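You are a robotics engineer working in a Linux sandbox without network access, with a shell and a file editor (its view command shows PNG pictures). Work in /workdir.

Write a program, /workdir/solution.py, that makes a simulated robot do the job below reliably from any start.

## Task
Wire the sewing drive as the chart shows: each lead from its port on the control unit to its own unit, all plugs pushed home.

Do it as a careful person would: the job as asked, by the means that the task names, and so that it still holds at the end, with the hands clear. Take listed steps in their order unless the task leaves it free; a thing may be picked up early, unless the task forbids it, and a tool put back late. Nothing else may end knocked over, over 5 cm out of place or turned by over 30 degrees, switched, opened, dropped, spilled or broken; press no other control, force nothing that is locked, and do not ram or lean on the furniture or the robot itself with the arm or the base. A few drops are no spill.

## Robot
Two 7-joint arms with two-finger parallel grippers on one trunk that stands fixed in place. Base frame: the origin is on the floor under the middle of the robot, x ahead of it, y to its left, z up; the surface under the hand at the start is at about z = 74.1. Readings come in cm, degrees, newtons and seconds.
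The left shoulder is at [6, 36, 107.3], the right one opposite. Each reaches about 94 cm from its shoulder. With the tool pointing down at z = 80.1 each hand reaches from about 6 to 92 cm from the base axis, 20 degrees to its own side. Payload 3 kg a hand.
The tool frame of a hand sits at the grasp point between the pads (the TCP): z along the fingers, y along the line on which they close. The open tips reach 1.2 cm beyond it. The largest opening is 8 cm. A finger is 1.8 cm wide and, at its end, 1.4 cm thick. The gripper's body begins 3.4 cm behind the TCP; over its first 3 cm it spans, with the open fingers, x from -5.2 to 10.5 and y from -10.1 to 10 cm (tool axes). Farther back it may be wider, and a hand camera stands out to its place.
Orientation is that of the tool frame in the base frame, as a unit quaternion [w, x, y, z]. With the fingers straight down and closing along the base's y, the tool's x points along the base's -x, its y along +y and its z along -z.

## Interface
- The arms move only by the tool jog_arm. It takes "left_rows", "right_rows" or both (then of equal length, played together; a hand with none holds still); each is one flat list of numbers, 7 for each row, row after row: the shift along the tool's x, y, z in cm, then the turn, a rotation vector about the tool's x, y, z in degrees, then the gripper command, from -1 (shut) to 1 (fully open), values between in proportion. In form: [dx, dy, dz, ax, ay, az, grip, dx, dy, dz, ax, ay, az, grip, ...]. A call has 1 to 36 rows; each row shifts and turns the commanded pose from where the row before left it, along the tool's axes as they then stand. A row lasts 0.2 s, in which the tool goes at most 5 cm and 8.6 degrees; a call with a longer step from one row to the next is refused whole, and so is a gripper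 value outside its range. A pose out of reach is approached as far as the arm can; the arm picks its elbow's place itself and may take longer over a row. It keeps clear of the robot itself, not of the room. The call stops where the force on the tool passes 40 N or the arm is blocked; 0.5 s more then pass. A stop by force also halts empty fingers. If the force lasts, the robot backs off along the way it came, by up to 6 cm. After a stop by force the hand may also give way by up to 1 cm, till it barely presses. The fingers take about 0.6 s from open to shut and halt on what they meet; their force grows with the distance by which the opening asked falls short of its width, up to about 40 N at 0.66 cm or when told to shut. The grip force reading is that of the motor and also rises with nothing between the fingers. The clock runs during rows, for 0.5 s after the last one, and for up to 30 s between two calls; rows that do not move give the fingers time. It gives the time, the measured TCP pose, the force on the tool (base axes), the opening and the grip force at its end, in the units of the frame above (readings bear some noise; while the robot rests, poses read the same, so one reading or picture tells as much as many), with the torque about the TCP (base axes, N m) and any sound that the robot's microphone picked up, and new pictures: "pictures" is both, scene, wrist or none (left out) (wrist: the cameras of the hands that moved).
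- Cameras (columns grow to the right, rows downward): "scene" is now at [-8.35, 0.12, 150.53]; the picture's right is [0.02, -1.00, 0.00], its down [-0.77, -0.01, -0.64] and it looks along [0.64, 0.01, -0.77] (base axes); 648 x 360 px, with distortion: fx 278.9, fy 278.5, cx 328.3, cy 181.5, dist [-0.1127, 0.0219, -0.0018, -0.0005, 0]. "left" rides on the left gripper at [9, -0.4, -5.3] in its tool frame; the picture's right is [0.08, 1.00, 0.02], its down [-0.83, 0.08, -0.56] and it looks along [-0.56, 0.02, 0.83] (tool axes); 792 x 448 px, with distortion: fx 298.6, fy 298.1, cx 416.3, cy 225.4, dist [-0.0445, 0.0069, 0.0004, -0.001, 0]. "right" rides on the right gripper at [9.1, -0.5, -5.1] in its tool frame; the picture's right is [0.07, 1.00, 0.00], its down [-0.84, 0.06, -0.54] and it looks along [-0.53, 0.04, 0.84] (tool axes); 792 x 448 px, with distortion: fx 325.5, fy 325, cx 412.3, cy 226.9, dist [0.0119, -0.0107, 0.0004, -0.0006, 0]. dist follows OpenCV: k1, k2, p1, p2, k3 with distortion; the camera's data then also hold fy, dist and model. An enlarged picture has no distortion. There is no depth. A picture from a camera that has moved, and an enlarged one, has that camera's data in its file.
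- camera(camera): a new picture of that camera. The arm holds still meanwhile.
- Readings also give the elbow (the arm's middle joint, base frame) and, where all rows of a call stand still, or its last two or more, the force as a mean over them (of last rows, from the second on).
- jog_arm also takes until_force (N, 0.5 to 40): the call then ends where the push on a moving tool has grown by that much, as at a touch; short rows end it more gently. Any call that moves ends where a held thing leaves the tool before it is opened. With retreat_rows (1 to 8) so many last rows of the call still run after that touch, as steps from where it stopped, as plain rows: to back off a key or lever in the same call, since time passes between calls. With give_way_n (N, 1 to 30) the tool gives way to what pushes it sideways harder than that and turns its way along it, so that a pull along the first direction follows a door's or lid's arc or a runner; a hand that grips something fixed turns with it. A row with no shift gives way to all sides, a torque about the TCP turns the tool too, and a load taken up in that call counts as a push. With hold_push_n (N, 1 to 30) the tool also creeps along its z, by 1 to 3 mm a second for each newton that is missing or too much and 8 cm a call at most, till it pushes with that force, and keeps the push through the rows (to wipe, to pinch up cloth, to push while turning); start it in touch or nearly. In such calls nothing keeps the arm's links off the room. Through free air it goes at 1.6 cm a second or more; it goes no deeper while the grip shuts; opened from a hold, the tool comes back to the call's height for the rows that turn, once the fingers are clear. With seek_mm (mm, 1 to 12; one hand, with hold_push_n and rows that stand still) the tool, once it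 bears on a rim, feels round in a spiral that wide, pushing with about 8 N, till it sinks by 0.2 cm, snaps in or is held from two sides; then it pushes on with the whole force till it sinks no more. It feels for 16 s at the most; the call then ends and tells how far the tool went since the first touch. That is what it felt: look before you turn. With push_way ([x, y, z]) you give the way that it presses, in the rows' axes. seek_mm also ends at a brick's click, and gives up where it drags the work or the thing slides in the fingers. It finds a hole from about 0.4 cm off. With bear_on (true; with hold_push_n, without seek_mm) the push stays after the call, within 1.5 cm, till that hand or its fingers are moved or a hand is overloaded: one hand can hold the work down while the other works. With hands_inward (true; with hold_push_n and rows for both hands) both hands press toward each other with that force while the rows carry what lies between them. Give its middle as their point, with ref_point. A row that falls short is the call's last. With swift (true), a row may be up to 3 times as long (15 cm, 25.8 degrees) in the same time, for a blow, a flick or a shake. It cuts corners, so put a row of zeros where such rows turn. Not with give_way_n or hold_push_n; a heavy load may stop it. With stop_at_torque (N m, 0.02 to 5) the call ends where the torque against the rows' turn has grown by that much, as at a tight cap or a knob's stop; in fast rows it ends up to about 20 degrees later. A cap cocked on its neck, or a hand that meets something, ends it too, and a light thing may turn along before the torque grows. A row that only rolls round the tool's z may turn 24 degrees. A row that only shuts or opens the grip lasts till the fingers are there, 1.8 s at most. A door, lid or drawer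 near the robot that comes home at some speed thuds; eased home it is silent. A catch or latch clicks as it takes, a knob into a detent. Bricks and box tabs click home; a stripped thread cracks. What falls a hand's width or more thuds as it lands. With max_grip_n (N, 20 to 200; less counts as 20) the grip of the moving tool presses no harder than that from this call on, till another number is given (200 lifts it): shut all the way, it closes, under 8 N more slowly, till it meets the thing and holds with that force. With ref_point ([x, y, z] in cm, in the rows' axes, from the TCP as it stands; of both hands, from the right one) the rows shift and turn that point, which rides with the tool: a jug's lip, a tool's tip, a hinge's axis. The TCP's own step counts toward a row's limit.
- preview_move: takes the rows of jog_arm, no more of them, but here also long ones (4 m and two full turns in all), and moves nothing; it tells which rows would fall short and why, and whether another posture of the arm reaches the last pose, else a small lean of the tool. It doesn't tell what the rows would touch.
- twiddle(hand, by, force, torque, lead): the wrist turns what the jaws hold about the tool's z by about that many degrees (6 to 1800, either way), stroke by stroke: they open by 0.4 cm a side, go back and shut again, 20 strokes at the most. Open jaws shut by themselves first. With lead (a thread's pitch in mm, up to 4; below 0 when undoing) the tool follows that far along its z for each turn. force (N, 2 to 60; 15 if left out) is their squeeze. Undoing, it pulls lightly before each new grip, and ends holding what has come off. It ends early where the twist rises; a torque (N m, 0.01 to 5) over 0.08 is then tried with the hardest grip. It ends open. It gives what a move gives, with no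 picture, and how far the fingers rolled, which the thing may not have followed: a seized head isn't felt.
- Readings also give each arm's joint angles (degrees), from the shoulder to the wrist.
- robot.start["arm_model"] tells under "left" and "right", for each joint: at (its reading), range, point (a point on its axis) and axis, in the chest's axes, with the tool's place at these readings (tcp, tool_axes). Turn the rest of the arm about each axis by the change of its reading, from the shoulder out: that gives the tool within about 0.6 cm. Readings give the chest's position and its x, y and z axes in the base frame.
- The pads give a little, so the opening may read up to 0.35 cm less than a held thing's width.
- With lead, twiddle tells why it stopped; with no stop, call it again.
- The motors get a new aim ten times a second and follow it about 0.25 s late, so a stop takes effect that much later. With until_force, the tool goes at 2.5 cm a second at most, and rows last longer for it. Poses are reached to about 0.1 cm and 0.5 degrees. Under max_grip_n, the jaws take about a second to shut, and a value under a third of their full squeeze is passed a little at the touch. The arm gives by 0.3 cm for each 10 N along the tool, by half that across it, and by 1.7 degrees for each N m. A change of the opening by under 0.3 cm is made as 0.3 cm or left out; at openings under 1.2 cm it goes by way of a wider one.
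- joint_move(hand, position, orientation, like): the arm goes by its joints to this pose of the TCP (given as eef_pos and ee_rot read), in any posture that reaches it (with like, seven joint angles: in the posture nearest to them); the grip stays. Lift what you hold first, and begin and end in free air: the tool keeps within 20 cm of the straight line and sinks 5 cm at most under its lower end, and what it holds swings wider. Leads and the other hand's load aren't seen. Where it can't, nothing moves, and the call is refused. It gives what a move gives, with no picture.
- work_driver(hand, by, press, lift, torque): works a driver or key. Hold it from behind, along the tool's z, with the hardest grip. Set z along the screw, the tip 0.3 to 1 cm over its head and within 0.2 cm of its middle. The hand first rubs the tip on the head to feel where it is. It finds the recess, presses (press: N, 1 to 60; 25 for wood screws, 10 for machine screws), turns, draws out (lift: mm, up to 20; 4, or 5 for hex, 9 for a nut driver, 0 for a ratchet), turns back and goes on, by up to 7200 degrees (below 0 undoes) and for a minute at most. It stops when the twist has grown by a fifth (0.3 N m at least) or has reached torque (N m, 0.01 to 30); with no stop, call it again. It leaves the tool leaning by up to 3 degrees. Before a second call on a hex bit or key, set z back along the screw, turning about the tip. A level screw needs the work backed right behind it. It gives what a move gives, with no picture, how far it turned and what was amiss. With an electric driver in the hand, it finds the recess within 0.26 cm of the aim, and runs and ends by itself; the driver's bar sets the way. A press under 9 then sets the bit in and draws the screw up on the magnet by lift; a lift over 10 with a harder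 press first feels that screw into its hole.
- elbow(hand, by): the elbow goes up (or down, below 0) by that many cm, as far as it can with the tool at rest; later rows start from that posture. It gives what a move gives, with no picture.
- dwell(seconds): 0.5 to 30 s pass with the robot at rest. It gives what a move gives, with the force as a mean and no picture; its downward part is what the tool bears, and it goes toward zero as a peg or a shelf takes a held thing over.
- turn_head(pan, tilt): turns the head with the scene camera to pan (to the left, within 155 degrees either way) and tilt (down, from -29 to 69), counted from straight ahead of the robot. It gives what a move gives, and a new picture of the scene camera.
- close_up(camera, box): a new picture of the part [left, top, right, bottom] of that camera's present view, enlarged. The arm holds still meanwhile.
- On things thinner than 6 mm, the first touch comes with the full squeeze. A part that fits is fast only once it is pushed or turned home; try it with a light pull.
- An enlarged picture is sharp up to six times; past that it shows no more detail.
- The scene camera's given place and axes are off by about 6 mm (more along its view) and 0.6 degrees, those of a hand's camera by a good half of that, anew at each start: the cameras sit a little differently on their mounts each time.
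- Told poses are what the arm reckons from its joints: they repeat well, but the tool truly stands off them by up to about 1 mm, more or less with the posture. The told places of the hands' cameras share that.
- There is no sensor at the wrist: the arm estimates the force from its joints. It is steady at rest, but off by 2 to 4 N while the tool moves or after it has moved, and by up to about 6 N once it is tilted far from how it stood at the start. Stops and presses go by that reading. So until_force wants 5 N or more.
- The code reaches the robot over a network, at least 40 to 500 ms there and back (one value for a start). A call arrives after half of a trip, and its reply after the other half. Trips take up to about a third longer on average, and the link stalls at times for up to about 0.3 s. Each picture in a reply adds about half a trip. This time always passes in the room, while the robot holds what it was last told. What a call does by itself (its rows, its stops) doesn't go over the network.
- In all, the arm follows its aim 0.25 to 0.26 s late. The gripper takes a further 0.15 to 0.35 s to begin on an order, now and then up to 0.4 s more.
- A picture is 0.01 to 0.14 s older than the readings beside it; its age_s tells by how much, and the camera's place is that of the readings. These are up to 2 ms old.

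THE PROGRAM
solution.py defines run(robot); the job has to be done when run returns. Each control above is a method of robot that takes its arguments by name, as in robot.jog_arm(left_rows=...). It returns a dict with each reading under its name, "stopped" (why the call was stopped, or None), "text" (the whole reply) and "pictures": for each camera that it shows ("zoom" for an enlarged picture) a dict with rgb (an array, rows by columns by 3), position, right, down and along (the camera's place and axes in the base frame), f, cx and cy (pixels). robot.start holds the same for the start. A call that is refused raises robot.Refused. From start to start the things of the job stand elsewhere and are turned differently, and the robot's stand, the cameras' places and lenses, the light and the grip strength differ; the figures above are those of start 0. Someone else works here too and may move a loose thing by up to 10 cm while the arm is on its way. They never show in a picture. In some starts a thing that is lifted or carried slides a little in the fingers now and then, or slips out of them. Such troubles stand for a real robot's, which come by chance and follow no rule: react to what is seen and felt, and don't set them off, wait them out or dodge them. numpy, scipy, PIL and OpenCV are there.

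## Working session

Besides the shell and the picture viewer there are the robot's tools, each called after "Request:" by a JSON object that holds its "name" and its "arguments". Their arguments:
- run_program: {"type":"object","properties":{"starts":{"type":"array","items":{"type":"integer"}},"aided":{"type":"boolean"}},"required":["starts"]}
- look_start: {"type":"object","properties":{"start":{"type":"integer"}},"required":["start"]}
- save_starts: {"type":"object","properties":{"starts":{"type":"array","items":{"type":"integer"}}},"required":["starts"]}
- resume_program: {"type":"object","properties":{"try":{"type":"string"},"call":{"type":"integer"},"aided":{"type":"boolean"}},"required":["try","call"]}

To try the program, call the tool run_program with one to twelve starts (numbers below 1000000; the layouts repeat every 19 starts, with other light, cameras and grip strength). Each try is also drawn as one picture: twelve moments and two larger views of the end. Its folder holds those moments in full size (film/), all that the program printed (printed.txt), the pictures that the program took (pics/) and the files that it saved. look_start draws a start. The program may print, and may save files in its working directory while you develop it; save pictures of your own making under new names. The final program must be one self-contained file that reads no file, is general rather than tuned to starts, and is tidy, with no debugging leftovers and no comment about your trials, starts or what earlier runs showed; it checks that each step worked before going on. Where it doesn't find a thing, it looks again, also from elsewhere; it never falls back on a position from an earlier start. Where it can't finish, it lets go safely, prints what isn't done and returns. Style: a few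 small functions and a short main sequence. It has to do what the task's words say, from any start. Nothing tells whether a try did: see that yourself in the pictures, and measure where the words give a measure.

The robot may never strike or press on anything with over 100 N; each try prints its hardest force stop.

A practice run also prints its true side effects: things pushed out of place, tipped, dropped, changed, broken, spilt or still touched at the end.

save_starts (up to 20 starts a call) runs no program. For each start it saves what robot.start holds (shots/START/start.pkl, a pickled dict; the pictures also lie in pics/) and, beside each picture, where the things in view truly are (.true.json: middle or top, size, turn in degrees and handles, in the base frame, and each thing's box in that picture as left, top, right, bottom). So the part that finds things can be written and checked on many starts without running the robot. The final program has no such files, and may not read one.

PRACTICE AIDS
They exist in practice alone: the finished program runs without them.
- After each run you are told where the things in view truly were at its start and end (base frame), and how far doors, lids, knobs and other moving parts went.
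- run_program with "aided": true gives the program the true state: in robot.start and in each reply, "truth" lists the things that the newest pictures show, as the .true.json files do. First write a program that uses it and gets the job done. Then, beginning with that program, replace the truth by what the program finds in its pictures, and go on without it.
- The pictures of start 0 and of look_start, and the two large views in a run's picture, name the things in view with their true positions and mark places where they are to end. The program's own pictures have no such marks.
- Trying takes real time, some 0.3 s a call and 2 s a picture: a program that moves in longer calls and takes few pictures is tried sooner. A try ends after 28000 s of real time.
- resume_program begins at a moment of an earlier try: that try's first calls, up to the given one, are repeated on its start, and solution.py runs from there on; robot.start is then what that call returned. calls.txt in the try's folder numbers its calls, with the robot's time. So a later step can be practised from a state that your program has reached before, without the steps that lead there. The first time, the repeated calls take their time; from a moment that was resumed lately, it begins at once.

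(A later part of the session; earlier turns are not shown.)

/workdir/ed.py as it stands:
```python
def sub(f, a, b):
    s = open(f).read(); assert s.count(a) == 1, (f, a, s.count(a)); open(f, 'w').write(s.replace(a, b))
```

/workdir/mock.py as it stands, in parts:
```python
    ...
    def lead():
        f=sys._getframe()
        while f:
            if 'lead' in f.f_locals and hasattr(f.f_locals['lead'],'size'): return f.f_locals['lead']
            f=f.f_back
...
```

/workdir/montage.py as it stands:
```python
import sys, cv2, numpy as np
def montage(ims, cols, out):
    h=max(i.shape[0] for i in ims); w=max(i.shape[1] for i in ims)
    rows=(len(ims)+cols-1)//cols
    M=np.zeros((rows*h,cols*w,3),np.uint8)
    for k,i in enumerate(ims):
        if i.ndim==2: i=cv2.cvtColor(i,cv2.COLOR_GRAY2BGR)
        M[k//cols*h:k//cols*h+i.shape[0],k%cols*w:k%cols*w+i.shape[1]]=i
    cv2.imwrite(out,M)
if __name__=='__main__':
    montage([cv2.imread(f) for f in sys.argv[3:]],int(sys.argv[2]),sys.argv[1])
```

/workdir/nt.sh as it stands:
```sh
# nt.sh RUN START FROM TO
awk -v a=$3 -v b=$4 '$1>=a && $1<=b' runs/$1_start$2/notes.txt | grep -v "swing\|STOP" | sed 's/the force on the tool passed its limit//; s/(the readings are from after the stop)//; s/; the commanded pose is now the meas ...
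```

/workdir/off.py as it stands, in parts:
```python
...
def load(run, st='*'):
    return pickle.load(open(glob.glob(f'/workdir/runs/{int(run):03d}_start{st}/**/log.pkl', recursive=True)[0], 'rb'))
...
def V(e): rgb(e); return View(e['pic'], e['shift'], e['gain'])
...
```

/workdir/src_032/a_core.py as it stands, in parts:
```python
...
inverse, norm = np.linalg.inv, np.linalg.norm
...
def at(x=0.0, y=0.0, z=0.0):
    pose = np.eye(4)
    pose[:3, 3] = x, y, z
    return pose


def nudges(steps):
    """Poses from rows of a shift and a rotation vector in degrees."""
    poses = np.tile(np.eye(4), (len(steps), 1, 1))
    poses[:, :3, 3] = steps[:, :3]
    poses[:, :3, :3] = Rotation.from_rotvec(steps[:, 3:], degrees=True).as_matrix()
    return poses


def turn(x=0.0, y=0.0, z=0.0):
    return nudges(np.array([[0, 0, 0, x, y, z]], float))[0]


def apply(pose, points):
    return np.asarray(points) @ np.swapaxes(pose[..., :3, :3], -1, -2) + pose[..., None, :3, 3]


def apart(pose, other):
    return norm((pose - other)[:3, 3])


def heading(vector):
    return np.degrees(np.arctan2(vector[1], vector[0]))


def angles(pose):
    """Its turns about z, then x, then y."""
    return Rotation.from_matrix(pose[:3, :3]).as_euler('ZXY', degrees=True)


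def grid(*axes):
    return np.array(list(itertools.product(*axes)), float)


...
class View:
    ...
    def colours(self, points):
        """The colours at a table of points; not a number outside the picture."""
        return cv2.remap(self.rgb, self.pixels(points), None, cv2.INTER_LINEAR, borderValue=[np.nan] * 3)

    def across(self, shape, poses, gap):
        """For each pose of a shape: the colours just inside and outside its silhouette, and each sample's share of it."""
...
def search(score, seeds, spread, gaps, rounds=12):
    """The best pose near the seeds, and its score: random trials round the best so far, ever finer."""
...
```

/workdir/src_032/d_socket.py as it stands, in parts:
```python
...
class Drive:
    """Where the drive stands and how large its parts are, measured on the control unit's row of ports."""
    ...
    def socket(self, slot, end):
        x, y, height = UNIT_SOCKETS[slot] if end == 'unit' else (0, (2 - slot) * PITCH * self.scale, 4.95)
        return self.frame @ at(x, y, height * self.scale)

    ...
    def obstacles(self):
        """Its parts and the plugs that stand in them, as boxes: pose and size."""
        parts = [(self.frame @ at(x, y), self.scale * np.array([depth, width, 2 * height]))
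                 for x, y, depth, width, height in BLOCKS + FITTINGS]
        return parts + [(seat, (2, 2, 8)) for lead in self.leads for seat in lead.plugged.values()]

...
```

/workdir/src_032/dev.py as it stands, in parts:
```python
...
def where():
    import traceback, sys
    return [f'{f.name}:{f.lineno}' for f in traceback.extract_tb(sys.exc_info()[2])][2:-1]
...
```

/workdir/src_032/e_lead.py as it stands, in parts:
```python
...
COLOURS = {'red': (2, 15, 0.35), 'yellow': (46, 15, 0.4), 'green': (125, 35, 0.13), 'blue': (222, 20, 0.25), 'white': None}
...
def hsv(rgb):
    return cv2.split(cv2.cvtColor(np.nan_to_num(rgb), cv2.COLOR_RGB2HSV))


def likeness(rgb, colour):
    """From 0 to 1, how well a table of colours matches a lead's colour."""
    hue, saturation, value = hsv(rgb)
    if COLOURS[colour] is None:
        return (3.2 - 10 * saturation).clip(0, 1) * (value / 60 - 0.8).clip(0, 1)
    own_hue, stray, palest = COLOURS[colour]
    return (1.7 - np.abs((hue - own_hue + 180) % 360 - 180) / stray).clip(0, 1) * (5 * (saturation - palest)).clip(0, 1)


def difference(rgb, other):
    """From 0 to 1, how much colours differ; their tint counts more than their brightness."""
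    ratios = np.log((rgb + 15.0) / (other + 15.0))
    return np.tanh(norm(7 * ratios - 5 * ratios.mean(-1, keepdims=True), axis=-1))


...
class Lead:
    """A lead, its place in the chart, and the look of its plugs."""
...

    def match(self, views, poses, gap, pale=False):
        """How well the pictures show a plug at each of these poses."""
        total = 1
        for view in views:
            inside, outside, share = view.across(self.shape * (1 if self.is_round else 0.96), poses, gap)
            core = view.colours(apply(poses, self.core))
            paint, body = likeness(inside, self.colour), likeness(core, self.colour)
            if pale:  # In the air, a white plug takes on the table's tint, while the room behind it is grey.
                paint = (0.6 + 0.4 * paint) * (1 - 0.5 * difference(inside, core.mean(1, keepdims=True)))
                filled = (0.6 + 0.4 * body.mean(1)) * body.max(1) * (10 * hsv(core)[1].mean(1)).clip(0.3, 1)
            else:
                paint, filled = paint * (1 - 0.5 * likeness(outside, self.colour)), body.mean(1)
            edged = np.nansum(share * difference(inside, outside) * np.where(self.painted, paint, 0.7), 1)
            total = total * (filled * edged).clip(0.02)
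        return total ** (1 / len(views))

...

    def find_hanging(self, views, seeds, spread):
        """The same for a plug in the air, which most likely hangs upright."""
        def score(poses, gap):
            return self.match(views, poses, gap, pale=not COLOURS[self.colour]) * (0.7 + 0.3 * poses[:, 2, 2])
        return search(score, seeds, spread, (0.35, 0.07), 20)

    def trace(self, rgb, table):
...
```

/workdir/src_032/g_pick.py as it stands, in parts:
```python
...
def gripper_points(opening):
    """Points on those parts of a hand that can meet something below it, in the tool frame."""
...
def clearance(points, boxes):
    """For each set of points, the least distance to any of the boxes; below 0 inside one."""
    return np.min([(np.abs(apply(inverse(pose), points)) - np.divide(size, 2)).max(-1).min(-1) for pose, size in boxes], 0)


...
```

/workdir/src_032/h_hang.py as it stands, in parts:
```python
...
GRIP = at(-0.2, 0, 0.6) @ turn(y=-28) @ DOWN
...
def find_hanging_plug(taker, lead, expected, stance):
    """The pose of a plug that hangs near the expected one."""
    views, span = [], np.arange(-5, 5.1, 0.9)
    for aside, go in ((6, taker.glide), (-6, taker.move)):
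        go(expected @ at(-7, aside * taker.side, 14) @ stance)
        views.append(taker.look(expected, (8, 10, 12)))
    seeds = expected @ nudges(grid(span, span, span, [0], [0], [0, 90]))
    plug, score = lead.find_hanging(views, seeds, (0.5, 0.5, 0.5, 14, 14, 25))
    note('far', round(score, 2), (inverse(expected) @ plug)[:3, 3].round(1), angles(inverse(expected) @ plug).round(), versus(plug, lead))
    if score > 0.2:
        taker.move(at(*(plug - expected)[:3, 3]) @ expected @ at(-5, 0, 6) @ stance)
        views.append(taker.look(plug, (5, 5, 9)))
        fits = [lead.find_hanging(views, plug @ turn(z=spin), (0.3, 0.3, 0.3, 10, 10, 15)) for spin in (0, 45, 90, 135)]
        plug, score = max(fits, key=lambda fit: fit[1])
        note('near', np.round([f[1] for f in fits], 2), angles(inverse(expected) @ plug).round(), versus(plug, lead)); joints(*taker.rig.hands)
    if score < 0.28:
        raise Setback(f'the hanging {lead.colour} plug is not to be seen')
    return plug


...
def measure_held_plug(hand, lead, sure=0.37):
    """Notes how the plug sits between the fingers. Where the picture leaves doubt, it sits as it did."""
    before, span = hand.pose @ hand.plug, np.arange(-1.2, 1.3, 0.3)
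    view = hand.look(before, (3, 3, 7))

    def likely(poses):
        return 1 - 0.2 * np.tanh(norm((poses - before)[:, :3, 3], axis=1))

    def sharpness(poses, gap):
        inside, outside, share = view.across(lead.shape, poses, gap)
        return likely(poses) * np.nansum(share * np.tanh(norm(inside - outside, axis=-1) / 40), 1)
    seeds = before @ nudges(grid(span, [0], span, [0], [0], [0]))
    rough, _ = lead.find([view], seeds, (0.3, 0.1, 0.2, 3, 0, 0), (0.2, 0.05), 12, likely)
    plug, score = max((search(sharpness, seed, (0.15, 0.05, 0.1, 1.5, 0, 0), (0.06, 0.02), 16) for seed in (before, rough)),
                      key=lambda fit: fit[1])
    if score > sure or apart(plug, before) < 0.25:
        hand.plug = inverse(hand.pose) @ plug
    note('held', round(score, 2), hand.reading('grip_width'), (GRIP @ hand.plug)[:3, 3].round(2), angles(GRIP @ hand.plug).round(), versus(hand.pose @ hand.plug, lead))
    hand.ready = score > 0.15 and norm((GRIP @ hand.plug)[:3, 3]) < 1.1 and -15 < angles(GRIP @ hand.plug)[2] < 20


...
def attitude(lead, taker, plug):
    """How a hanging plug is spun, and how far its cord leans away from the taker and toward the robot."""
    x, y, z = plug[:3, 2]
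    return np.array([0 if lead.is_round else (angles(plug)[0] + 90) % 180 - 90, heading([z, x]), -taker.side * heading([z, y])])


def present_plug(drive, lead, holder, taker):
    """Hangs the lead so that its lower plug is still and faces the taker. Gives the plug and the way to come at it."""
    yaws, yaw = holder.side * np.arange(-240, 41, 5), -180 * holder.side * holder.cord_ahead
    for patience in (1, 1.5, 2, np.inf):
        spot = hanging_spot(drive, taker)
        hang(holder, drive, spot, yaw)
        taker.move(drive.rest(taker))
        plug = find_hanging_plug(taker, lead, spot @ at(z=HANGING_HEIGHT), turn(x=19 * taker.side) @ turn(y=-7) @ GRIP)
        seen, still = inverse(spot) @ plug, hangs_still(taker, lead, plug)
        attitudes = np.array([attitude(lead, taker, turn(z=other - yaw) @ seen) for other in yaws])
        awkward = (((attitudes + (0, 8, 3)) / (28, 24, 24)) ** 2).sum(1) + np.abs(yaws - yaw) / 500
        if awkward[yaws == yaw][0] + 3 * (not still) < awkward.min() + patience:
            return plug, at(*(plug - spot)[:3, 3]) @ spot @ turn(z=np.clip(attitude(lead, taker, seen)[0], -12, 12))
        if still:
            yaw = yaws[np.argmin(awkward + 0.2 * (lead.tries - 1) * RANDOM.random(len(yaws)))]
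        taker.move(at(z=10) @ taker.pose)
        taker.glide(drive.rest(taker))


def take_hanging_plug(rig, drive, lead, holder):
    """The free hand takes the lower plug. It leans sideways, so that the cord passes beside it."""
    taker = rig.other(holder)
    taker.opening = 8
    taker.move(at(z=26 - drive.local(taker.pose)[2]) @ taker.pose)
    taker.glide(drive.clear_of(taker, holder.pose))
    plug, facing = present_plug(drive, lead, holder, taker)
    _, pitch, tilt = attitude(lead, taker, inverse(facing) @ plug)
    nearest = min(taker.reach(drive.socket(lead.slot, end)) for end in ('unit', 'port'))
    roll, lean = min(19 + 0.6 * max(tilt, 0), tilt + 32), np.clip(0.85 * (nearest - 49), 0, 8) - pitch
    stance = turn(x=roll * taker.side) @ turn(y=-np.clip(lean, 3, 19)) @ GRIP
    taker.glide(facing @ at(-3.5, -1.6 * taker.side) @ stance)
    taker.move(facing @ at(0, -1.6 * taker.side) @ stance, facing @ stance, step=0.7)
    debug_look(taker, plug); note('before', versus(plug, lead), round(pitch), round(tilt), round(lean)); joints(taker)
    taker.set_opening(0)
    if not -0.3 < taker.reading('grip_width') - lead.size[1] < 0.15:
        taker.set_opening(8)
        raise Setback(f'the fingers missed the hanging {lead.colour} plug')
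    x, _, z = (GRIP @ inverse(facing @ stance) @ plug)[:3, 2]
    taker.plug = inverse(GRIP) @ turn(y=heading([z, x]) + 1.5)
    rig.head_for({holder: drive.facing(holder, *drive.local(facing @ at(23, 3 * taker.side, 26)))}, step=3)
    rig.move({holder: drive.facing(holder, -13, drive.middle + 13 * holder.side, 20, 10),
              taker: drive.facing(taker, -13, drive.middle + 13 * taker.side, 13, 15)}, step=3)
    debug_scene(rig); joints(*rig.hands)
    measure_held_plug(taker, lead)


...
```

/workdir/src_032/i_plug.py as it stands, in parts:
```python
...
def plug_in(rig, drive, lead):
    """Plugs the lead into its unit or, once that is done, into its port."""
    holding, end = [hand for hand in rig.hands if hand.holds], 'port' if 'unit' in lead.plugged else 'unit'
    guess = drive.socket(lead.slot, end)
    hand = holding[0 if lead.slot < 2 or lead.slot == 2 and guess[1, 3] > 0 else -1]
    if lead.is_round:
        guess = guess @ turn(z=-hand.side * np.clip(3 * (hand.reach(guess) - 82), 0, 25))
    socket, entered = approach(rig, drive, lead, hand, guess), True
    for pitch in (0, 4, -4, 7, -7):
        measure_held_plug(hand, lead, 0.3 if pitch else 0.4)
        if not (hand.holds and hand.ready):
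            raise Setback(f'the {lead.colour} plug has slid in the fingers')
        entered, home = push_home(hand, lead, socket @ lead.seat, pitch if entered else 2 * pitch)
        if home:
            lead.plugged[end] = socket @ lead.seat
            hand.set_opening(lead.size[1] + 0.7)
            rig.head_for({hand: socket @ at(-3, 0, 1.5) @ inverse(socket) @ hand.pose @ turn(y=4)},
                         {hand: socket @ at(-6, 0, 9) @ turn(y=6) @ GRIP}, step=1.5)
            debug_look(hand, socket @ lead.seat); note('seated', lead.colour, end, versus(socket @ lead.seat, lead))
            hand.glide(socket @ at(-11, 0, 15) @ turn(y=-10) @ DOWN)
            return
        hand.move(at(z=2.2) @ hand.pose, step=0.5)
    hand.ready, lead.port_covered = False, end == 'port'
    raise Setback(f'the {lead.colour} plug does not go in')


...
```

```bash
cd /workdir && python - <<'E'
import glob,re
for f in sorted(glob.glob('runs/03*_start*/notes.txt')):
    N=[l for l in open(f) if 'joints' not in l]
    for i,l in enumerate(N):
        w=l.split()
        if len(w)>3 and w[1]=='before' and (abs(int(w[-2]))>=24 or not -30<int(w[-3])<10) and f[5:16] not in('032_start58','032_start63'):
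            print(f[5:-10],'pitch',w[-3],'tilt',w[-2],'|',re.sub(' +',' ',N[i+1])[:110].strip())
E
cat > /tmp/c.py <<'E'
import sys; sys.path.insert(0,'/workdir')
from off import *
d=Drive.__new__(Drive); d.frame=np.eye(4); d.leads=[]
for k in (.96,1.11):
  d.scale=k
  for slot,end in [(s,'unit') for s in range(5)]+[(2,'port')]:
    print(k,slot,end,[round(float(min(clearance(p,d.obstacles()),p[:,2].min())),1) for pitch in (-30,-25,-20,-15,-10,0,10,15,20,25) for p in [apply(d.socket(slot,end)@at(z=1.35*k)@turn(y=-pitch)@GRIP,gripper_points(1.5)[30:])]])
E
python /tmp/c.py
```

```text
030_start20 pitch -33 tilt -24 | 640.5 held 0.44 1.62 [ 0.33 -0.05 -0.35] [ 0. 0. -14.] #114 true [-0.27 0.05 -0.01] tilt 1/8 yaw 2
030_start26 pitch -21 tilt -50 | 449.1 held 0.51 1.66 [-0.13 0.03 -0.39] [ 0. -1. 4.] #83 true [-0.05 -0.03 -0.16] tilt 17/18 yaw 0
030_start28 pitch -41 tilt -17 | 1508.3 held 0.34 1.23 [0. 0. 0.] [ -0. 0. -24.] #239 true [-0.04 -0.02 -0.41] tilt 11/6 yaw -13
030_start31 pitch -17 tilt 37 | 1082.9 held 0.51 1.9 [-0.12 0.07 0.06] [-0. 1. 7.] #160 true [-0.13 -0.07 -0.07] tilt 20/18 yaw 1
030_start35 pitch -68 tilt 16 | 1489.6 held 0.34 1.12 [0. 0. 0.] [ -0. 0. -47.] #239 true [-1.55 0.15 0.11] tilt 4/54 yaw -20
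030_start35 pitch -21 tilt 34 | 1761.2 held 0.41 1.22 [-0.06 0.06 -0.01] [-0. 1. 3.] #270 true [ 0.24 -0.18 0.01] tilt 16/11 yaw 77
030_start35 pitch -21 tilt -40 | 1835.0 held 0.42 1.22 [ 0.06 -0.1 0.02] [-0. 0. 1.] #280 true [-0.2 0.08 -0.05] tilt 14/28 yaw -8
030_start38 pitch 11 tilt -10 | 763.7 held 0.39 1.67 [ 0.07 0.05 -0.41] [ 0. -0. 16.] #135 true [ 0.24 -0.07 -0.22] tilt 30/27 yaw -0
031_start44 pitch 19 tilt -4 | 1322.7 held 0.46 1.42 [ 0.31 -0.03 -0.06] [-0. 0. 25.] #206 true [-0.34 0.07 -0.06] tilt 38/35 yaw 78
031_start44 pitch -63 tilt -17 | 1403.8 held 0.37 1.46 [-0.19 -0. -0.8 ] [ 0. 0. -45.] #216 true [0.23 0.12 0.37] tilt 2/24 yaw 29
031_start44 pitch -55 tilt -11 | 1614.4 SETBACK the fingers missed the hanging white plug []
031_start44 pitch -43 tilt 20 | 1683.8 held 0.41 1.42 [ 0.11 0.08 -0.24] [ 0. 1. -21.] #261 true [ 0.17 0.01 -0.01] tilt 8/8 yaw 66
031_start45 pitch -22 tilt -50 | 441.7 held 0.46 1.68 [ 0.13 0.01 -0.08] [ 0. -1. 4.] #85 true [ 0.09 -0.01 -0.02] tilt 16/16 yaw 0
031_start50 pitch -16 tilt 35 | 600.6 held 0.54 1.91 [-0.26 -0.01 -0.11] [ 0. -1. 8.] #124 true [-0.01 -0.05 -0.22] tilt 21/20 yaw 0
031_start52 pitch -62 tilt -27 | 1644.8 held 0.42 1.26 [ 0.23 -0.03 -1.13] [ -1. -1. -42.] #252 true [0.41 0.05 0.01] tilt 1/29 yaw -58
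032_start65 pitch 10 tilt -6 | 413.1 held 0.45 1.3 [-0.11 -0.04 -0.23] [-0. 1. 15.] #71 true [0.13 0.01 0.08] tilt 28/23 yaw -81
032_start67 pitch -31 tilt -28 | 633.2 held 0.4 1.84 [ 0.15 -0.02 -0.78] [ -0. -0. -11.] #114 true [-0.1 -0.06 -0.09] tilt 2/2 yaw -2
032_start67 pitch -3 tilt 32 | 1503.2 held 0.42 1.44 [-0.41 0.04 0.1 ] [-0. 0. 10.] #270 true [ 0.4 -0.08 0.12] tilt 23/20 yaw 87
032_start69 pitch -16 tilt 37 | 428.7 held 0.49 1.91 [ 0.02 -0.04 -0.04] [-0. 1. 7.] #83 true [ 0.01 -0.02 -0.13] tilt 20/20 yaw 1
032_start69 pitch -20 tilt -30 | 1083.8 held 0.34 1.85 [0. 0. 0.] [-0. 0. -0.] #195 true [ 0.4 -0.01 -0.95] tilt 13/9 yaw 0
0.96 0 unit [2.3, 2.4, 2.5, 2.6, 2.6, 3.3, 3.7, 3.3, 2.1, 1.0]
0.96 1 unit [1.8, 1.9, 2.0, 2.2, 2.5, 3.2, 2.8, 2.4, 1.6, 0.5]
0.96 2 unit [1.9, 2.0, 2.1, 2.1, 2.4, 2.8, 0.9, -0.1, -1.0, -1.8]
0.96 3 unit [1.2, 1.6, 2.1, 2.5, 2.9, 2.4, 1.8, 1.5, 0.7, -0.4]
0.96 4 unit [-1.2, -0.3, 0.1, 0.1, 0.2, 1.4, 2.7, 2.3, 1.2, 0.1]
0.96 2 port [5.2, 5.3, 5.1, 5.0, 4.8, 4.3, 3.7, 3.4, 2.6, 1.5]
1.11 0 unit [2.0, 2.2, 2.3, 2.3, 2.3, 2.8, 3.5, 3.6, 3.0, 1.9]
1.11 1 unit [1.4, 1.5, 1.6, 1.7, 2.1, 2.8, 2.8, 2.5, 2.2, 1.3]
1.11 2 unit [1.5, 1.7, 1.8, 1.8, 1.8, 2.4, 1.3, 0.3, -0.8, -1.9]
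1.11 3 unit [0.9, 1.3, 1.8, 2.2, 2.7, 2.3, 1.8, 1.4, 1.1, 0.3]
1.11 4 unit [-1.5, -0.6, -0.2, -0.2, -0.1, 1.1, 2.4, 3.0, 1.9, 0.8]
1.11 2 port [5.0, 5.3, 5.4, 5.2, 5.0, 4.5, 3.9, 3.6, 3.3, 2.4]
```

```bash
cd /workdir && cat > t_wh.py <<'E'
from off import *
import re
C=[]
for f in sorted(glob.glob('runs/02[67]_start*/notes.txt')+glob.glob('runs/03*_start*/notes.txt')):
    run,st=int(f[5:8]),int(f[14:-10])
    N=open(f).read().split('\n'); L=load(run,st); k=float([l for l in N if "['red'" in l][0].split(']')[1].split()[0]); n=0
    for l in N:
        m=re.search(r' far ([\d.]+) .*#(\d+)',l)
        if m and L[int(m[2])]['colour']=='white':
            i=int(m[2]); ex=L[i]['place']; T=[[t for t in L[j]['truth'] if t['name']=='white plug' and norm(t['centre']-ex[:3,3])<9] for j in (i-1,i,i+1)]
            if not all(T) or L[i+1]['tag']!='find_hanging_plug' or np.ptp([t[0]['centre'] for t in T],axis=0).max()>.35 or n>=(12 if st==63 else 4): continue
            if T[1][0]['tilt']<25 and n>=1 and float(m[1])>.42: continue
            n+=1; C.append((run,st,i,k,[dict(L[j],pic=dict(L[j]['pic'])) for j in (i-1,i,i+1)],T[2][0],float(m[1])))
# true poses: best fit with centre and tilt held
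out=[]
for c in C:
    run,st,i,k,E,t,s=c; lead=Lead('white',4,k); views=[V(dict(e,pic=dict(e['pic']))) for e in E]
    seeds=np.array([at(*t['centre'])@turn(z=a)@turn(y=t['tilt']) for a in range(0,360,6)])
    def sc(P,g): return lead.match(views,P,g,pale=True)*np.exp(-(norm(P[:,:3,3]-t['centre'],axis=1)/.6)**4-((np.degrees(np.arccos(P[:,2,2].clip(-1,1)))-t['tilt'])/6)**4)
    p,_=search(sc,seeds,(.15,.15,.15,4,4,4),(.2,.07),10); out.append(c+(p,))
pickle.dump(out,open('white.pkl','wb')); print(len(C),sum(c[5]['tilt']>25 for c in C))
E
python -W ignore t_wh.py; cat > t_wh7.py <<'E'
import os; os.environ['OPENBLAS_NUM_THREADS']='1'
from off import *
cv2.setNumThreads(1)
C=pickle.load(open('white.pkl','rb')); C=[c for j,c in enumerate(C) if c[5]['tilt']>25 or j%2==0]
VS=[[V(e) for e in c[4]] for c in C]
span=np.arange(-5,5.1,.9); G=nudges(grid(span,span,span,[0],[0],[0]))
def make(lead,views,floor=.6,top=.32,same=.5,tint=.3,prior=0,usemax=1,ramp=10,gain=10):
    def lk(rgb):
        h,s,v=hsv(rgb); return ((top-s)*ramp).clip(0,1)*(v/60-.8).clip(0,1)
    def score(poses,gap):
        total=1
        for view in views:
            inside,outside,share=view.across(lead.shape,poses,gap); core=view.colours(apply(poses,lead.core)); b=lk(core)
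            paint=(floor+(1-floor)*lk(inside))*(1-same*difference(inside,core.mean(1,keepdims=True)) if same else 1)
            filled=(floor+(1-floor)*b.mean(1))*(1-usemax+usemax*b.max(1))*(gain*hsv(core)[1].mean(1)).clip(tint,1)
            total=total*np.nan_to_num(filled*np.nansum(share*difference(inside,outside)*np.where(lead.painted,paint,.7),1)).clip(.02)
        return total**(1/len(views))*(1-prior+prior*poses[:,2,2])
    return score
if __name__=='__main__':
  for v in eval(sys.argv[1]):
    R=[]
    for c,views in zip(C,VS):
        run,st,i,k,E,t,s,P=c; lead=Lead('white',4,k); near=make(lead,views,**v)
        p,sc=search(make(lead,views[:2],**v),E[1]['place']@G,(0.5,0.5,0.5,14,14,25),(.35,.07),14); far=apart(p,P)
        p,sc=search(near,p,(0.3,0.3,0.3,10,10,15),(.35,.07),14)
        q,sq=search(near,P,(.15,.15,.15,4,4,4),(.12,.07),8)
        R.append((sc,apart(p,P),np.degrees(np.arccos(min(p[:3,2]@P[:3,2],1))),st,i,sq,far))
    R=np.array(R); good=(R[:,1]<.6)&(R[:,2]<7)
    print(v,'good',good.sum(),'of',len(good),'scores',np.sort(R[good,0])[[0,1,good.sum()//2]].round(2),'bad',' '.join(f'{r[3]:.0f}#{r[4]:.0f}:{r[0]:.2f}/{r[5]:.2f},{r[1]:.1f},{r[2]:.0f}' for r in R[~good]),flush=True)
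E
(python -W ignore t_wh7.py "[dict(prior=.3),dict(top=.45,ramp=6)]" & python -W ignore t_wh7.py "[dict(),dict(top=.45,ramp=6,same=0)]"; wait)
```

```text
88 27
{} good 51 of 58 scores [0.18 0.19 0.52] bad 26#201:0.29/0.19,0.5,29 26#209:0.30/0.19,0.9,5 63#237:0.42/0.46,0.2,9 63#247:0.28/0.39,1.0,12 63#286:0.29/0.41,3.2,19 63#300:0.30/0.40,2.0,17 71#177:0.42/0.51,0.4,24
{'prior': 0.3} good 53 of 58 scores [0.18 0.18 0.51] bad 26#209:0.31/0.19,0.3,18 63#237:0.32/0.40,0.7,19 63#247:0.26/0.36,1.4,19 63#286:0.29/0.38,3.3,17 63#300:0.29/0.37,1.0,14
{'top': 0.45, 'ramp': 6, 'same': 0} good 54 of 58 scores [0.21 0.56 0.64] bad 12#251:0.37/0.61,6.5,23 7#324:0.26/0.20,1.9,2 26#201:0.38/0.37,0.5,37 26#209:0.41/0.45,0.3,14
{'top': 0.45, 'ramp': 6} good 56 of 58 scores [0.18 0.19 0.52] bad 26#209:0.33/0.19,0.3,18 63#231:0.40/0.49,0.2,9
```

```bash
cd /workdir && python - <<'E'
from ed import sub
sub('t_wh7.py',"C=[c for j,c in enumerate(C) if c[5]['tilt']>25 or j%2==0]","C=[c for j,c in enumerate(C) if (c[5]['tilt']>25 or j%2==0) and apart(c[4][2]['place'],c[7])<4]")
sub('t_wh7.py',"p,sc=search(near,p,(0.3,0.3,0.3,10,10,15),(.35,.07),14)","p,sc=max((search(near,p@turn(z=a)@at(z=2)@turn(y=15)@at(z=-2.5),(0.3,0.3,0.4,10,10,15),(.25,.06),12) for a in(0,120,240)),key=lambda f:f[1])")
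E
time (python -W ignore t_wh7.py "[dict(top=.45,ramp=6),dict(top=.55,ramp=4)]" & python -W ignore t_wh7.py "[dict(top=.45,ramp=6,same=.25),dict(top=.45,ramp=6,same=.35,floor=.4,gain=7)]"; wait)
```

```text
{'top': 0.45, 'ramp': 6, 'same': 0.25} good 50 of 50 scores [0.46 0.49 0.57] bad 
{'top': 0.45, 'ramp': 6} good 49 of 50 scores [0.4  0.43 0.51] bad 63#310:0.32/0.45,2.7,36
{'top': 0.45, 'ramp': 6, 'same': 0.35, 'floor': 0.4, 'gain': 7} good 49 of 50 scores [0.36 0.39 0.51] bad 6#213:0.35/0.36,0.7,2
{'top': 0.55, 'ramp': 4} good 49 of 50 scores [0.36 0.41 0.51] bad 63#310:0.32/0.45,2.8,35
real	4m8.953s
user	8m5.176s
sys	0m5.879s
```

```bash
cd /workdir && python - <<'E'
from ed import sub
sub('src/e_lead.py','''def likeness(rgb, colour):
    """From 0 to 1, how well a table of colours matches a lead's colour."""
    hue, saturation, value = hsv(rgb)
    if COLOURS[colour] is None:
        return (3.2 - 10 * saturation).clip(0, 1) * (value / 60 - 0.8).clip(0, 1)''','''def likeness(rgb, colour, tinted=False):
    """From 0 to 1, how well a table of colours matches a lead's colour."""
    hue, saturation, value = hsv(rgb)
    if COLOURS[colour] is None:
        return (2.7 - 6 * saturation if tinted else 3.2 - 10 * saturation).clip(0, 1) * (value / 60 - 0.8).clip(0, 1)''')
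sub('src/e_lead.py','gap, pale=False):','gap, tinted=False):')
sub('src/e_lead.py','''            paint, body = likeness(inside, self.colour), likeness(core, self.colour)
            if pale:  # In the air, a white plug takes on the table's tint, while the room behind it is grey.
                paint = (0.6 + 0.4 * paint) * (1 - 0.5 * difference(''','''            paint, body = likeness(inside, self.colour, tinted), likeness(core, self.colour, tinted)
            if tinted:  # In the air, a white plug takes on the table's tint, while the room behind it is grey.
                paint = (0.6 + 0.4 * paint) * (1 - 0.25 * difference(''')
sub('src/e_lead.py','''    def find_hanging(self, views, seeds, spread):
        """The same for a plug in the air, which most likely hangs upright."""
        def score(poses, gap):
            return self.match(views, poses, gap, pale=not COLOURS[self.colour]) * (0.7 + 0.3 * poses[:, 2, 2])
        return search(score, seeds, spread, (0.35, 0.07), 20)
''','''    def find_hanging(self, views, seeds, spread, gaps):
        """The same for a plug in the air."""
        return search(lambda poses, gap: self.match(views, poses, gap, not COLOURS[self.colour]), seeds, spread, gaps, 20)
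''')
sub('src/h_hang.py','(0.5, 0.5, 0.5, 14, 14, 25))','(0.5, 0.5, 0.5, 16, 16, 25), (0.35, 0.08))')
sub('src/h_hang.py','''        fits = [lead.find_hanging(views, plug @ turn(z=spin), (0.3, 0.3, 0.3, 10, 10, 15)) for spin in (0, 45, 90, 135)]
''','''        seeds = [plug] + [plug @ turn(z=spin) @ at(z=2) @ turn(y=15) @ at(z=-2.5) for spin in (0, 90, 225, 315)]
        fits = [lead.find_hanging(views, seed, (0.3, 0.3, 0.4, 10, 10, 15), (0.3, 0.06)) for seed in seeds]
''')
sub('src/h_hang.py','''    if score < 0.28:
''','''    if score < (0.28 if COLOURS[lead.colour] else 0.36):
''')
sub('src/h_hang.py','''def present_plug(drive, lead, holder, taker):''','''def awkwardness(spin, pitch, tilt):
    """How hard it is to take a plug that hangs like this. A cord that leans into the hand gets kinked."""
    return (spin / 28) ** 2 + np.interp(pitch, (-60, -35, -25, -8, 8, 20), (15, 2.5, 0.5, 0, 0.5, 3.5)) + ((tilt + 3) / 32) ** 2


def present_plug(drive, lead, holder, taker):''')
sub('src/h_hang.py','''        attitudes = np.array([attitude(lead, taker, turn(z=other - yaw) @ seen) for other in yaws])
        awkward = (((attitudes + (0, 8, 3)) / (28, 24, 24)) ** 2).sum(1) + np.abs(yaws - yaw) / 500
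''','''        awkward = [awkwardness(*attitude(lead, taker, turn(z=other - yaw) @ seen)) for other in yaws] + np.abs(yaws - yaw) / 500
''')
sub('src/h_hang.py','-15 < angles(GRIP @ hand.plug)[2] < 20','-22 < angles(GRIP @ hand.plug)[2] < 19')
sub('src/h_hang.py','''    taker.plug = inverse(GRIP) @ turn(y=heading([z, x]) + 1.5)
''','''    taker.plug = inverse(GRIP) @ turn(y=heading([z, x]) + 1.5)
    if pitch > 25:  # This end is kinked; letting the lead hang from it bends it back.
        holder.ready = False
''')
E
for s in 76 69 65 67; do echo == $s; grep -v "joints\|swing" runs/032_start$s/notes.txt | grep -B3 SETBACK | sed 's/  */ /g' | cut -c1-140; done
```

```text
== 76
 759.9 down 0.03 2.941315688658833 [-0.01 -0.07 -1. ]
 766.0 picked 1.79
 805.2 far 0.02 [-5. -5. -5.] [0. 0. 0.] #146 true [11.82 2.63 45.62] tilt 0/90 yaw 20
 805.2 SETBACK the hanging blue plug is not to be seen ['take_hanging_plug:874', 'present_plug:856'] 
 842.6 far 0.02 [-5. -5. -5.] [0. 0. 0.] #149 true [11.76 2.45 45.62] tilt 0/90 yaw 25
 842.6 SETBACK the hanging blue plug is not to be seen ['take_hanging_plug:874', 'present_plug:856'] 
 882.2 far 0.02 [-5. -5. -5.] [0. 0. 0.] #152 true [11.74 2.58 45.42] tilt 0/91 yaw 33
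 882.2 SETBACK the hanging blue plug is not to be seen ['take_hanging_plug:874', 'present_plug:856'] 
--
1169.6 choice [56.79 27.62 75.04] 0.51 cost 0.04 2.9 -0.2 #202 true [-0.02 0.07 -0.51] tilt 100/99 yaw -5
1178.2 STOP jog_arm stopped in row 6 (left hand): the force on the tool changed by as much as was asked; the commanded pose now lies on the 
1180.5 down 1.21 2.941315688658833 [-0. -0. -1.]
1182.4 SETBACK the fingers met something on their way down [] 
== 69
 616.7 near [0.58 0.58 0.58 0.57] [99. 0. -0.] #120 true [ 0.03 0.04 -0.11] tilt 1/0 yaw -2
 650.7 far 0.49 [ 0.1 -0.8 1.1] [87. 4. 2.] #125 true [-0.1 -0.59 -0.8 ] tilt 4/2 yaw -89
 652.5 near [0.16 0.14 0.17 0.14] [-170. 16. 28.] #126 true [-1.01 -0.86 -1.57] tilt 32/1 yaw -12
 652.5 SETBACK the hanging blue plug is not to be seen ['take_hanging_plug:874', 'present_plug:856'] 
--
 994.8 held 0.21 1.85 [-0.34 0. -0.87] [-0. -3. -7.] #183 true [-0.35 -0.01 0.67] tilt 8/91 yaw -0
 997.5 aim #184 true [-0.28 0.01 0.74] tilt 7/76 yaw 1
1016.3 push -7 [ 0.31 -0.44 -1.03] [0.6, 3.5, 6.8] None None
1017.9 SETBACK the blue plug does not go in [] 
== 65
 311.8 picked 1.27
 355.9 far 0.55 [-1.6 2.8 6.6] [36. -0. 13.] #60 true [ 2.06 -0.48 0.08] tilt 13/9 yaw 73
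 358.9 near [0.18 0.18 0.18 0.19] [174. 9. -9.] #61 true [-0.27 -1.26 -0.05] tilt 13/11 yaw -66
 358.9 SETBACK the hanging red plug is not to be seen ['take_hanging_plug:874', 'present_plug:856'] 
== 67
 517.1 held 0.3 1.88 [-0.82 -0.07 0.06] [ 0. -1. 8.] #96 true [-0.45 -0.16 0.45] tilt 11/51 yaw -1
 519.7 aim #97 true [-0.54 -0.14 0.45] tilt 7/34 yaw -1
 531.5 push -7 [-0.47 0. -0.74] [-1.2, -1.0, 0.8] None stopped in row 3 (left hand): it sank and bears again, or is held from two sides; the
 533.1 SETBACK the green plug does not go in [] 
--
1385.4 held 0.44 1.4 [0.33 0.08 0.19] [-0. 1. 9.] #257 true [-0.37 -0.23 0.15] tilt 14/43 yaw 7
1388.9 aim #258 true [-0.39 -0.23 0.15] tilt 7/22 yaw 8
1406.9 push -7 [-0.16 -0.51 0.72] [3.2, 0.0, 7.5] None None
1408.7 SETBACK the white plug does not go in [] 
```

```bash
cd /workdir; grep -c "tinted" src/e_lead.py; grep -c awkwardness src/h_hang.py; for a in "67 340 535" "67 1230 1410" "69 830 1020"; do echo == $a; sh nt.sh 032 $a 135 | grep "held\|aim\|push\|before\|socket"; done
```

```text
5
2
== 67 340 535
 344.6 held 0.54 1.92 [-0.25 0.03 -0.14] [-0. 0. 8.] #67 true [-0.25 -0.08 -0.2 ] tilt 21/30 yaw -0
 431.2 before #81 true [-0.08 -0.03 -0.19] tilt 20/19 yaw -2 -13 -15 21
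 438.7 held 0.45 1.88 [ 0.26 -0.02 -0.4 ] [ 0. -1. 5.] #83 true [-0.08 0.02 -0.21] tilt 19/20 yaw 0
 441.6 held 0.53 1.92 [-0.32 -0.03 -0.13] [-0. 1. 8.] #84 true [-0.21 -0.13 -0.16] tilt 29/37 yaw 0
 445.1 socket 0.65 [-0.51 0.09 0.34] 1.5
 445.1 held 0.56 1.88 [-0.31 -0.04 -0.14] [-0. 1. 8.] #88 true [-0.3 -0.21 -0.17] tilt 8/17 yaw -1
 448.4 aim #89 true [-0.36 -0.18 -0.15] tilt 0/9 yaw -0
 466.0 push 0 [0.49 0.4 1.14] [-3.9, 3.8, 7.7] None None
 467.6 held 0.52 1.92 [-0.25 -0.05 -0.06] [-0. 0. 8.] #90 true [-0.58 -0.12 -0.14] tilt 0/15 yaw -0
 470.1 aim #91 true [-0.5 -0.19 -0.2 ] tilt 8/23 yaw -0
 487.1 push 8 [-0.79 0.2 -0.15] [-0.9, 0.0, 0.6] None it sank and bears again
 488.7 held 0.34 1.88 [-0.05 -0.06 0.05] [ 0. -1. 8.] #92 true [-0.94 -0.11 -0.23] tilt 10/33 yaw -0
 491.1 aim #93 true [-0.91 -0.11 -0.26] tilt 4/19 yaw -1
 502.7 push -4 [-0.7 -0.52 0.09] [-0.3, -0.2, 0.2] None it sank and bears again
 504.3 held 0.38 1.88 [-0.63 -0. 0.05] [ 0. -1. 8.] #94 true [-0.45 -0.26 -0.01] tilt 3/26 yaw 0
 507.1 aim #95 true [-0.4 -0.23 -0.04] tilt 7/36 yaw -0
 515.5 push 7 [-0.64 0.08 -0.69] [0.2, -1.1, 0.8] None it sank and bears again
 517.1 held 0.3 1.88 [-0.82 -0.07 0.06] [ 0. -1. 8.] #96 true [-0.45 -0.16 0.45] tilt 11/51 yaw -1
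 519.7 aim #97 true [-0.54 -0.14 0.45] tilt 7/34 yaw -1
 531.5 push -7 [-0.47 0. -0.74] [-1.2, -1.0, 0.8] None it sank and bears again
== 67 1230 1410
1246.1 before #235 true [-0.03 -0.05 0.07] tilt 14/15 yaw 61 -14 1 22
1254.2 held 0.44 1.4 [ 0.11 -0.06 -0. ] [ 0. -0. 5.] #237 true [-0.01 0.03 0.09] tilt 19/20 yaw -11
1258.2 held 0.42 1.4 [ 0.1 -0.03 -0.02] [-0. 0. 5.] #238 true [0.05 0.04 0.11] tilt 26/28 yaw -11
1263.7 socket 0.95 [-0.42 -0.03 0.19] 0.0
1263.7 held 0.42 1.4 [ 0.11 -0.04 0.02] [ 0. -1. 5.] #242 true [-0. 0.06 0.09] tilt 6/8 yaw -12
1268.5 aim #243 true [ 0.02 -0.01 0.07] tilt 0/2 yaw -12
1275.2 push 0 [-0. -0.03 -0.02] [0.5, 2.8, 0.4] snap it sank and bears again
1287.2 held 0.45 1.4 [ 0.13 0.03 -0.08] [ 0. -0. 9.] #245 true [-0.1 -0.1 0.07] tilt 23/27 yaw 7
1290.9 socket 0.68 [-0.14 0.15 0.22] 0.0
1290.9 held 0.46 1.4 [ 0.26 0.1 -0.04] [-0. 1. 9.] #249 true [-0.2 -0.18 0.1 ] tilt 9/13 yaw 8
1295.8 aim #250 true [-0.28 -0.25 0.08] tilt 0/4 yaw 9
1313.7 push 0 [ 0.43 -0.43 0.69] [-1.7, 3.4, 8.8] None None
1315.5 held 0.44 1.4 [0.2 0.01 0.1 ] [-0. 1. 9.] #251 true [-0.18 -0.13 0.16] tilt 1/14 yaw 8
1318.8 aim #252 true [-0.2 -0.15 0.08] tilt 8/21 yaw 8
1336.8 push 8 [-0.27 -0.55 0.61] [3.7, -1.8, 8.1] None None
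1338.9 held 0.49 1.4 [ 0.2 -0.01 0.12] [-0. 2. 9.] #253 true [-0.2 -0.16 0.11] tilt 8/25 yaw 8
1342.2 aim #254 true [-0.28 -0.1 0.1 ] tilt 8/10 yaw 8
1360.1 push -8 [ 0.23 -0.62 0.8 ] [0.8, 3.6, 7.0] None None
1361.9 held 0.4 1.4 [0.31 0.01 0.19] [-0. 2. 9.] #255 true [-0.35 -0.19 0.14] tilt 8/14 yaw 7
1365.4 aim #256 true [-0.29 -0.16 0.16] tilt 14/36 yaw 7
1383.6 push 14 [0.27 0.61 0.19] [-5.2, 1.0, 9.0] None None
1385.4 held 0.44 1.4 [0.33 0.08 0.19] [-0. 1. 9.] #257 true [-0.37 -0.23 0.15] tilt 14/43 yaw 7
1388.9 aim #258 true [-0.39 -0.23 0.15] tilt 7/22 yaw 8
1406.9 push -7 [-0.16 -0.51 0.72] [3.2, 0.0, 7.5] None None
== 69 830 1020
 893.9 before #168 true [-0. -0. -0.26] tilt 13/12 yaw -1 2 12 6
 902.1 held 0.53 1.91 [-0.01 -0.05 -0.18] [-0. 1. 10.] #170 true [ 0.09 0.03 -0.21] tilt 23/22 yaw 1
 905.8 held 0.44 1.84 [ 0.07 -0.02 -0.98] [-0. -1. -7.] #171 true [ 0.19 0.06 -0.19] tilt 13/37 yaw 0
 908.7 socket 0.88 [ 0.09 -0.04 -0.45] 0.0
 908.7 held 0.37 1.84 [ 0.15 -0.02 -1.03] [-0. -2. -7.] #175 true [ 0.16 0.06 -0.12] tilt 8/17 yaw -0
 912.5 aim #176 true [ 0.16 0.08 -0.08] tilt 0/25 yaw 1
 929.9 push 0 [0.33 0.47 0.71] [-4.0, 0.2, 8.0] None None
 931.4 held 0.34 1.82 [-0.34 0. -0.87] [-0. -3. -7.] #177 true [ 0.23 0.06 -0.07] tilt 1/43 yaw 0
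 933.7 aim #178 true [ 0.23 0.05 -0.08] tilt 8/51 yaw 0
 953.1 push 8 [-0.11 -0.03 -1.22] [-0.2, 2.3, 4.2] None it sank and bears again
 954.6 held 0.26 1.85 [-0.34 0. -0.87] [-0. -3. -7.] #179 true [-0.3 -0.01 0.67] tilt 13/90 yaw -0
 957.3 aim #180 true [-0.29 -0.03 0.58] tilt 4/74 yaw 0
 975.9 push -4 [-0.02 0.68 -0.98] [-3.2, -0.8, 7.1] None None
 977.5 held 0.29 1.85 [-0.34 0. -0.87] [-0. -3. -7.] #181 true [-0.26 -0.01 0.74] tilt 4/79 yaw -0
 980.2 aim #182 true [-0.26 -0.03 0.75] tilt 7/90 yaw -0
 993.2 push 7 [-0.49 0.65 -1.22] [-0.2, 0.9, 0.6] None at 42 N 
 994.8 held 0.21 1.85 [-0.34 0. -0.87] [-0. -3. -7.] #183 true [-0.35 -0.01 0.67] tilt 8/91 yaw -0
 997.5 aim #184 true [-0.28 0.01 0.74] tilt 7/76 yaw 1
1016.3 push -7 [ 0.31 -0.44 -1.03] [0.6, 3.5, 6.8] None None
```

```bash
cd /workdir && cat > t_retry.py <<'E'
import glob,re,collections,numpy as np
first=[]; 
for f in sorted(glob.glob('runs/02[67]_start*/notes.txt')+glob.glob('runs/03*_start*/notes.txt')):
    seqs=[]; col=None
    for l in open(f):
        w=l.split()
        if len(w)<2: continue
        if w[1]=='LEAD': col=w[2]
        if w[1]=='aim':
            m=re.search(r'true \[(.*?)\] tilt (\d+)/([\d.]+)',l); a=(int(float(m[3])),[round(float(x),1) for x in m[1].split()][:2]) if m else (-1,[9,9])
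        if w[1]=='push':
            if w[2]=='0': seqs.append((col,[]))
            seqs[-1][1].append((int(w[2]),a,'snap' in l.split(']')[2][:8],round(float(re.search(r'\[(.*?)\]',l)[1].split()[2]),1)))
    for col,s in seqs:
        first.append((s[0][1][0],s[0][2]))
        if not s[0][2]: print(f[5:-10],col,s[0][1][1],' '.join(f"{p}:t{a[0]},h{h}{'*' if ok else ''}" for p,a,ok,h in s))
F=np.array(first); print(len(F),F[:,1].mean(),[(t,int((F[:,0]==t).sum()),int(F[F[:,0]==t,1].sum())) for t in range(0,16)])
E
python t_retry.py
```

```text
026_start0 blue [0.5, -0.0] 0:t73,h0.3 -3:t70,h0.3 4:t78,h-0.1 -8:t67,h0.1 9:t86,h-0.6 -13:t65,h0.0
026_start4 yellow [0.1, 0.1] 0:t6,h1.4 -3:t4,h1.0 4:t37,h1.1
026_start5 green [-0.3, 0.0] 0:t6,h1.4 -3:t8,h1.2 4:t21,h1.2 -8:t15,h1.2 9:t36,h0.6 -13:t20,h1.1
026_start5 blue [-0.0, -0.1] 0:t1,h0.1 -3:t6,h0.3 4:t4,h-0.2*
026_start9 white [0.1, 0.1] 0:t3,h1.2 -3:t5,h1.1 4:t2,h1.2 -8:t9,h1.2 9:t8,h1.2 -13:t12,h1.2
026_start9 white [0.1, 0.0] 0:t1,h0.5 -3:t5,h0.3 4:t3,h-0.1*
026_start9 white [0.1, -0.1] 0:t3,h-0.0 -3:t8,h0.2 4:t2,h-0.1 -8:t16,h0.3 9:t6,h0.4 -13:t25,h0.1
027_start1 white [0.0, -0.0] 0:t16,h0.6 8:t31,h0.5 -4:t22,h0.2 7:t37,h-0.1 -7:t28,h0.5
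027_start11 yellow [0.6, 0.1] 0:t6,h0.9 8:t5,h-0.0*
027_start11 blue [-0.0, 0.2] 0:t2,h0.3 4:t2,h-0.2*
030_start20 blue [-0.2, 0.1] 0:t7,h0.6 8:t0,h-0.1*
030_start24 yellow [-0.2, -0.1] 0:t2,h0.2 4:t1,h-0.1*
030_start26 blue [-0.2, 0.0] 0:t3,h0.4 4:t0,h-0.1*
030_start35 green [-0.2, -0.0] 0:t3,h0.1 4:t1,h-0.0*
030_start35 white [-0.0, 0.1] 0:t14,h0.6 8:t20,h0.7 -8:t8,h0.4 7:t22,h0.7 -14:t3,h0.0*
030_start38 white [0.1, -0.1] 0:t2,h0.1 4:t2,h-0.1*
031_start32 blue [-0.3, 0.0] 0:t4,h0.4 4:t1,h-0.1*
031_start45 yellow [0.1, 0.0] 0:t2,h-0.1 4:t1,h-0.3*
031_start45 blue [0.0, 0.0] 0:t2,h0.3 4:t2,h-0.1*
031_start47 green [0.1, -0.1] 0:t1,h0.4 4:t8,h0.3 -4:t5,h0.1*
031_start52 white [-0.1, 0.1] 0:t26,h0.7 8:t35,h0.5 -4:t24,h0.6 14:t44,h-0.1 -7:t25,h0.7
031_start54 red [-0.0, 0.0] 0:t7,h0.5 4:t10,h0.1*
032_start65 red [0.1, 0.0] 0:t4,h1.5 8:t4,h-0.0*
032_start65 red [0.3, -0.0] 0:t2,h0.4 4:t9,h0.7 -8:t3,h0.0*
032_start67 green [-0.4, -0.2] 0:t9,h1.1 8:t23,h-0.1 -4:t19,h0.1 7:t36,h-0.7 -7:t34,h-0.7
032_start67 white [-0.3, -0.2] 0:t4,h0.7 8:t21,h0.6 -8:t10,h0.8 14:t36,h0.2 -7:t22,h0.7
032_start69 blue [0.2, 0.1] 0:t25,h0.7 8:t51,h-1.2 -4:t74,h-1.0 7:t90,h-1.2 -7:t76,h-1.0
032_start71 white [0.1, 0.1] 0:t2,h0.3 4:t1,h-0.2*
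032_start76 red [0.3, -0.1] 0:t5,h0.5 4:t12,h0.8 -8:t1,h0.1*
405 0.928395061728395 [(0, 48, 48), (1, 153, 150), (2, 120, 113), (3, 46, 42), (4, 15, 12), (5, 9, 8), (6, 5, 2), (7, 3, 1), (8, 0, 0), (9, 1, 0), (10, 0, 0), (11, 0, 0), (12, 0, 0), (13, 0, 0), (14, 1, 0), (15, 0, 0)]
```

```bash
cd /workdir && python - <<'E'
from ed import sub
sub('src/i_plug.py','for pitch in (0, 4, -4, 7, -7):','for pitch in (0, 4, -4):')
E
cat > t_hang3.py <<'E'
import os; os.environ['OPENBLAS_NUM_THREADS']='1'
from off import *
import re,types
cv2.setNumThreads(1); joints=lambda *a:0
C=[]
if sys.argv[1]=='white':
    C=[(c[1],c[2],'white',c[3],c[4],c[5]) for j,c in enumerate(pickle.load(open('white.pkl','rb'))) if (c[5]['tilt']>25 or j%3==0) and apart(c[4][2]['place'],c[7])<4]
else:
  for f in sorted(glob.glob('runs/03[12]_start*/notes.txt')):
    run,st=int(f[5:8]),int(f[14:-10])
    N=open(f).read().split('\n'); L=load(run,st); k=float([l for l in N if "['red'" in l][0].split(']')[1].split()[0]); n=0
    for l in N:
        m=re.search(r' far ([\d.]+) .*#(\d+)',l)
        if m and (col:=L[int(m[2])]['colour'])!='white':
            i=int(m[2]); ex=L[i]['place']; T=[[t for t in L[j]['truth'] if t['name']==col+' plug' and norm(t['centre']-ex[:3,3])<9] for j in (i-1,i,i+1)]
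            if not all(T) or L[i+1]['tag']!='find_hanging_plug' or np.ptp([t[0]['centre'] for t in T],axis=0).max()>.35: continue
            n+=1
            if n%6==1 or (T[2][0]['tilt']>25 and n<12): C.append((st,i,col,k,L[i-1:i+2],T[2][0]))
R=[];t0=time.time()
for st,i,col,k,E,t in C:
    lead=Lead(col,['red','green','yellow','blue','white'].index(col),k); it=iter(E)
    taker=types.SimpleNamespace(glide=lambda p:0,move=lambda p:0,side=1,look=lambda *a:V(next(it)),rig=types.SimpleNamespace(hands=[]))
    try: p=find_hanging_plug(taker,lead,E[1]['place'],np.eye(4))
    except Setback: print('unseen',st,i); continue
    R.append((norm(p[:3,3]-t['centre']),abs(np.degrees(np.arccos(min(p[2,2],1)))-t['tilt']),0 if lead.is_round else abs((t['yaw']-heading(p[:,1])+90)%180-90),st,i,t['tilt']))
R=np.array(R); print(sys.argv[1],len(R),np.percentile(R[:,:3],[50,90],axis=0).round(2).tolist(),round((time.time()-t0)/len(R),1),'s'); print(R[(R[:,:3]>(.6,5,12)).any(1)].round(1))
E
(python -W ignore t_hang3.py white & python -W ignore t_hang3.py col; wait)
```

```text
Traceback (most recent call last):
  File "/workdir/t_hang3.py", line 23, in <module>
    try: p=find_hanging_plug(taker,lead,E[1]['place'],np.eye(4))
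           ~~~~~~~~~~~~~~~~~^^^^^^^^^^^^^^^^^^^^^^^^^^^^^^^^^^^^
  File "/workdir/src/h_hang.py", line 40, in find_hanging_plug
    note('near', np.round([f[1] for f in fits], 2), angles(inverse(expected) @ plug).round(), versus(plug, lead)); joints(*taker.rig.hands)
                                                                                                                   ^^^^^^
NameError: name 'joints' is not defined
Traceback (most recent call last):
  File "/workdir/t_hang3.py", line 23, in <module>
    try: p=find_hanging_plug(taker,lead,E[1]['place'],np.eye(4))
           ~~~~~~~~~~~~~~~~~^^^^^^^^^^^^^^^^^^^^^^^^^^^^^^^^^^^^
  File "/workdir/src/h_hang.py", line 40, in find_hanging_plug
    note('near', np.round([f[1] for f in fits], 2), angles(inverse(expected) @ plug).round(), versus(plug, lead)); joints(*taker.rig.hands)
                                                                                                                   ^^^^^^
NameError: name 'joints' is not defined
```

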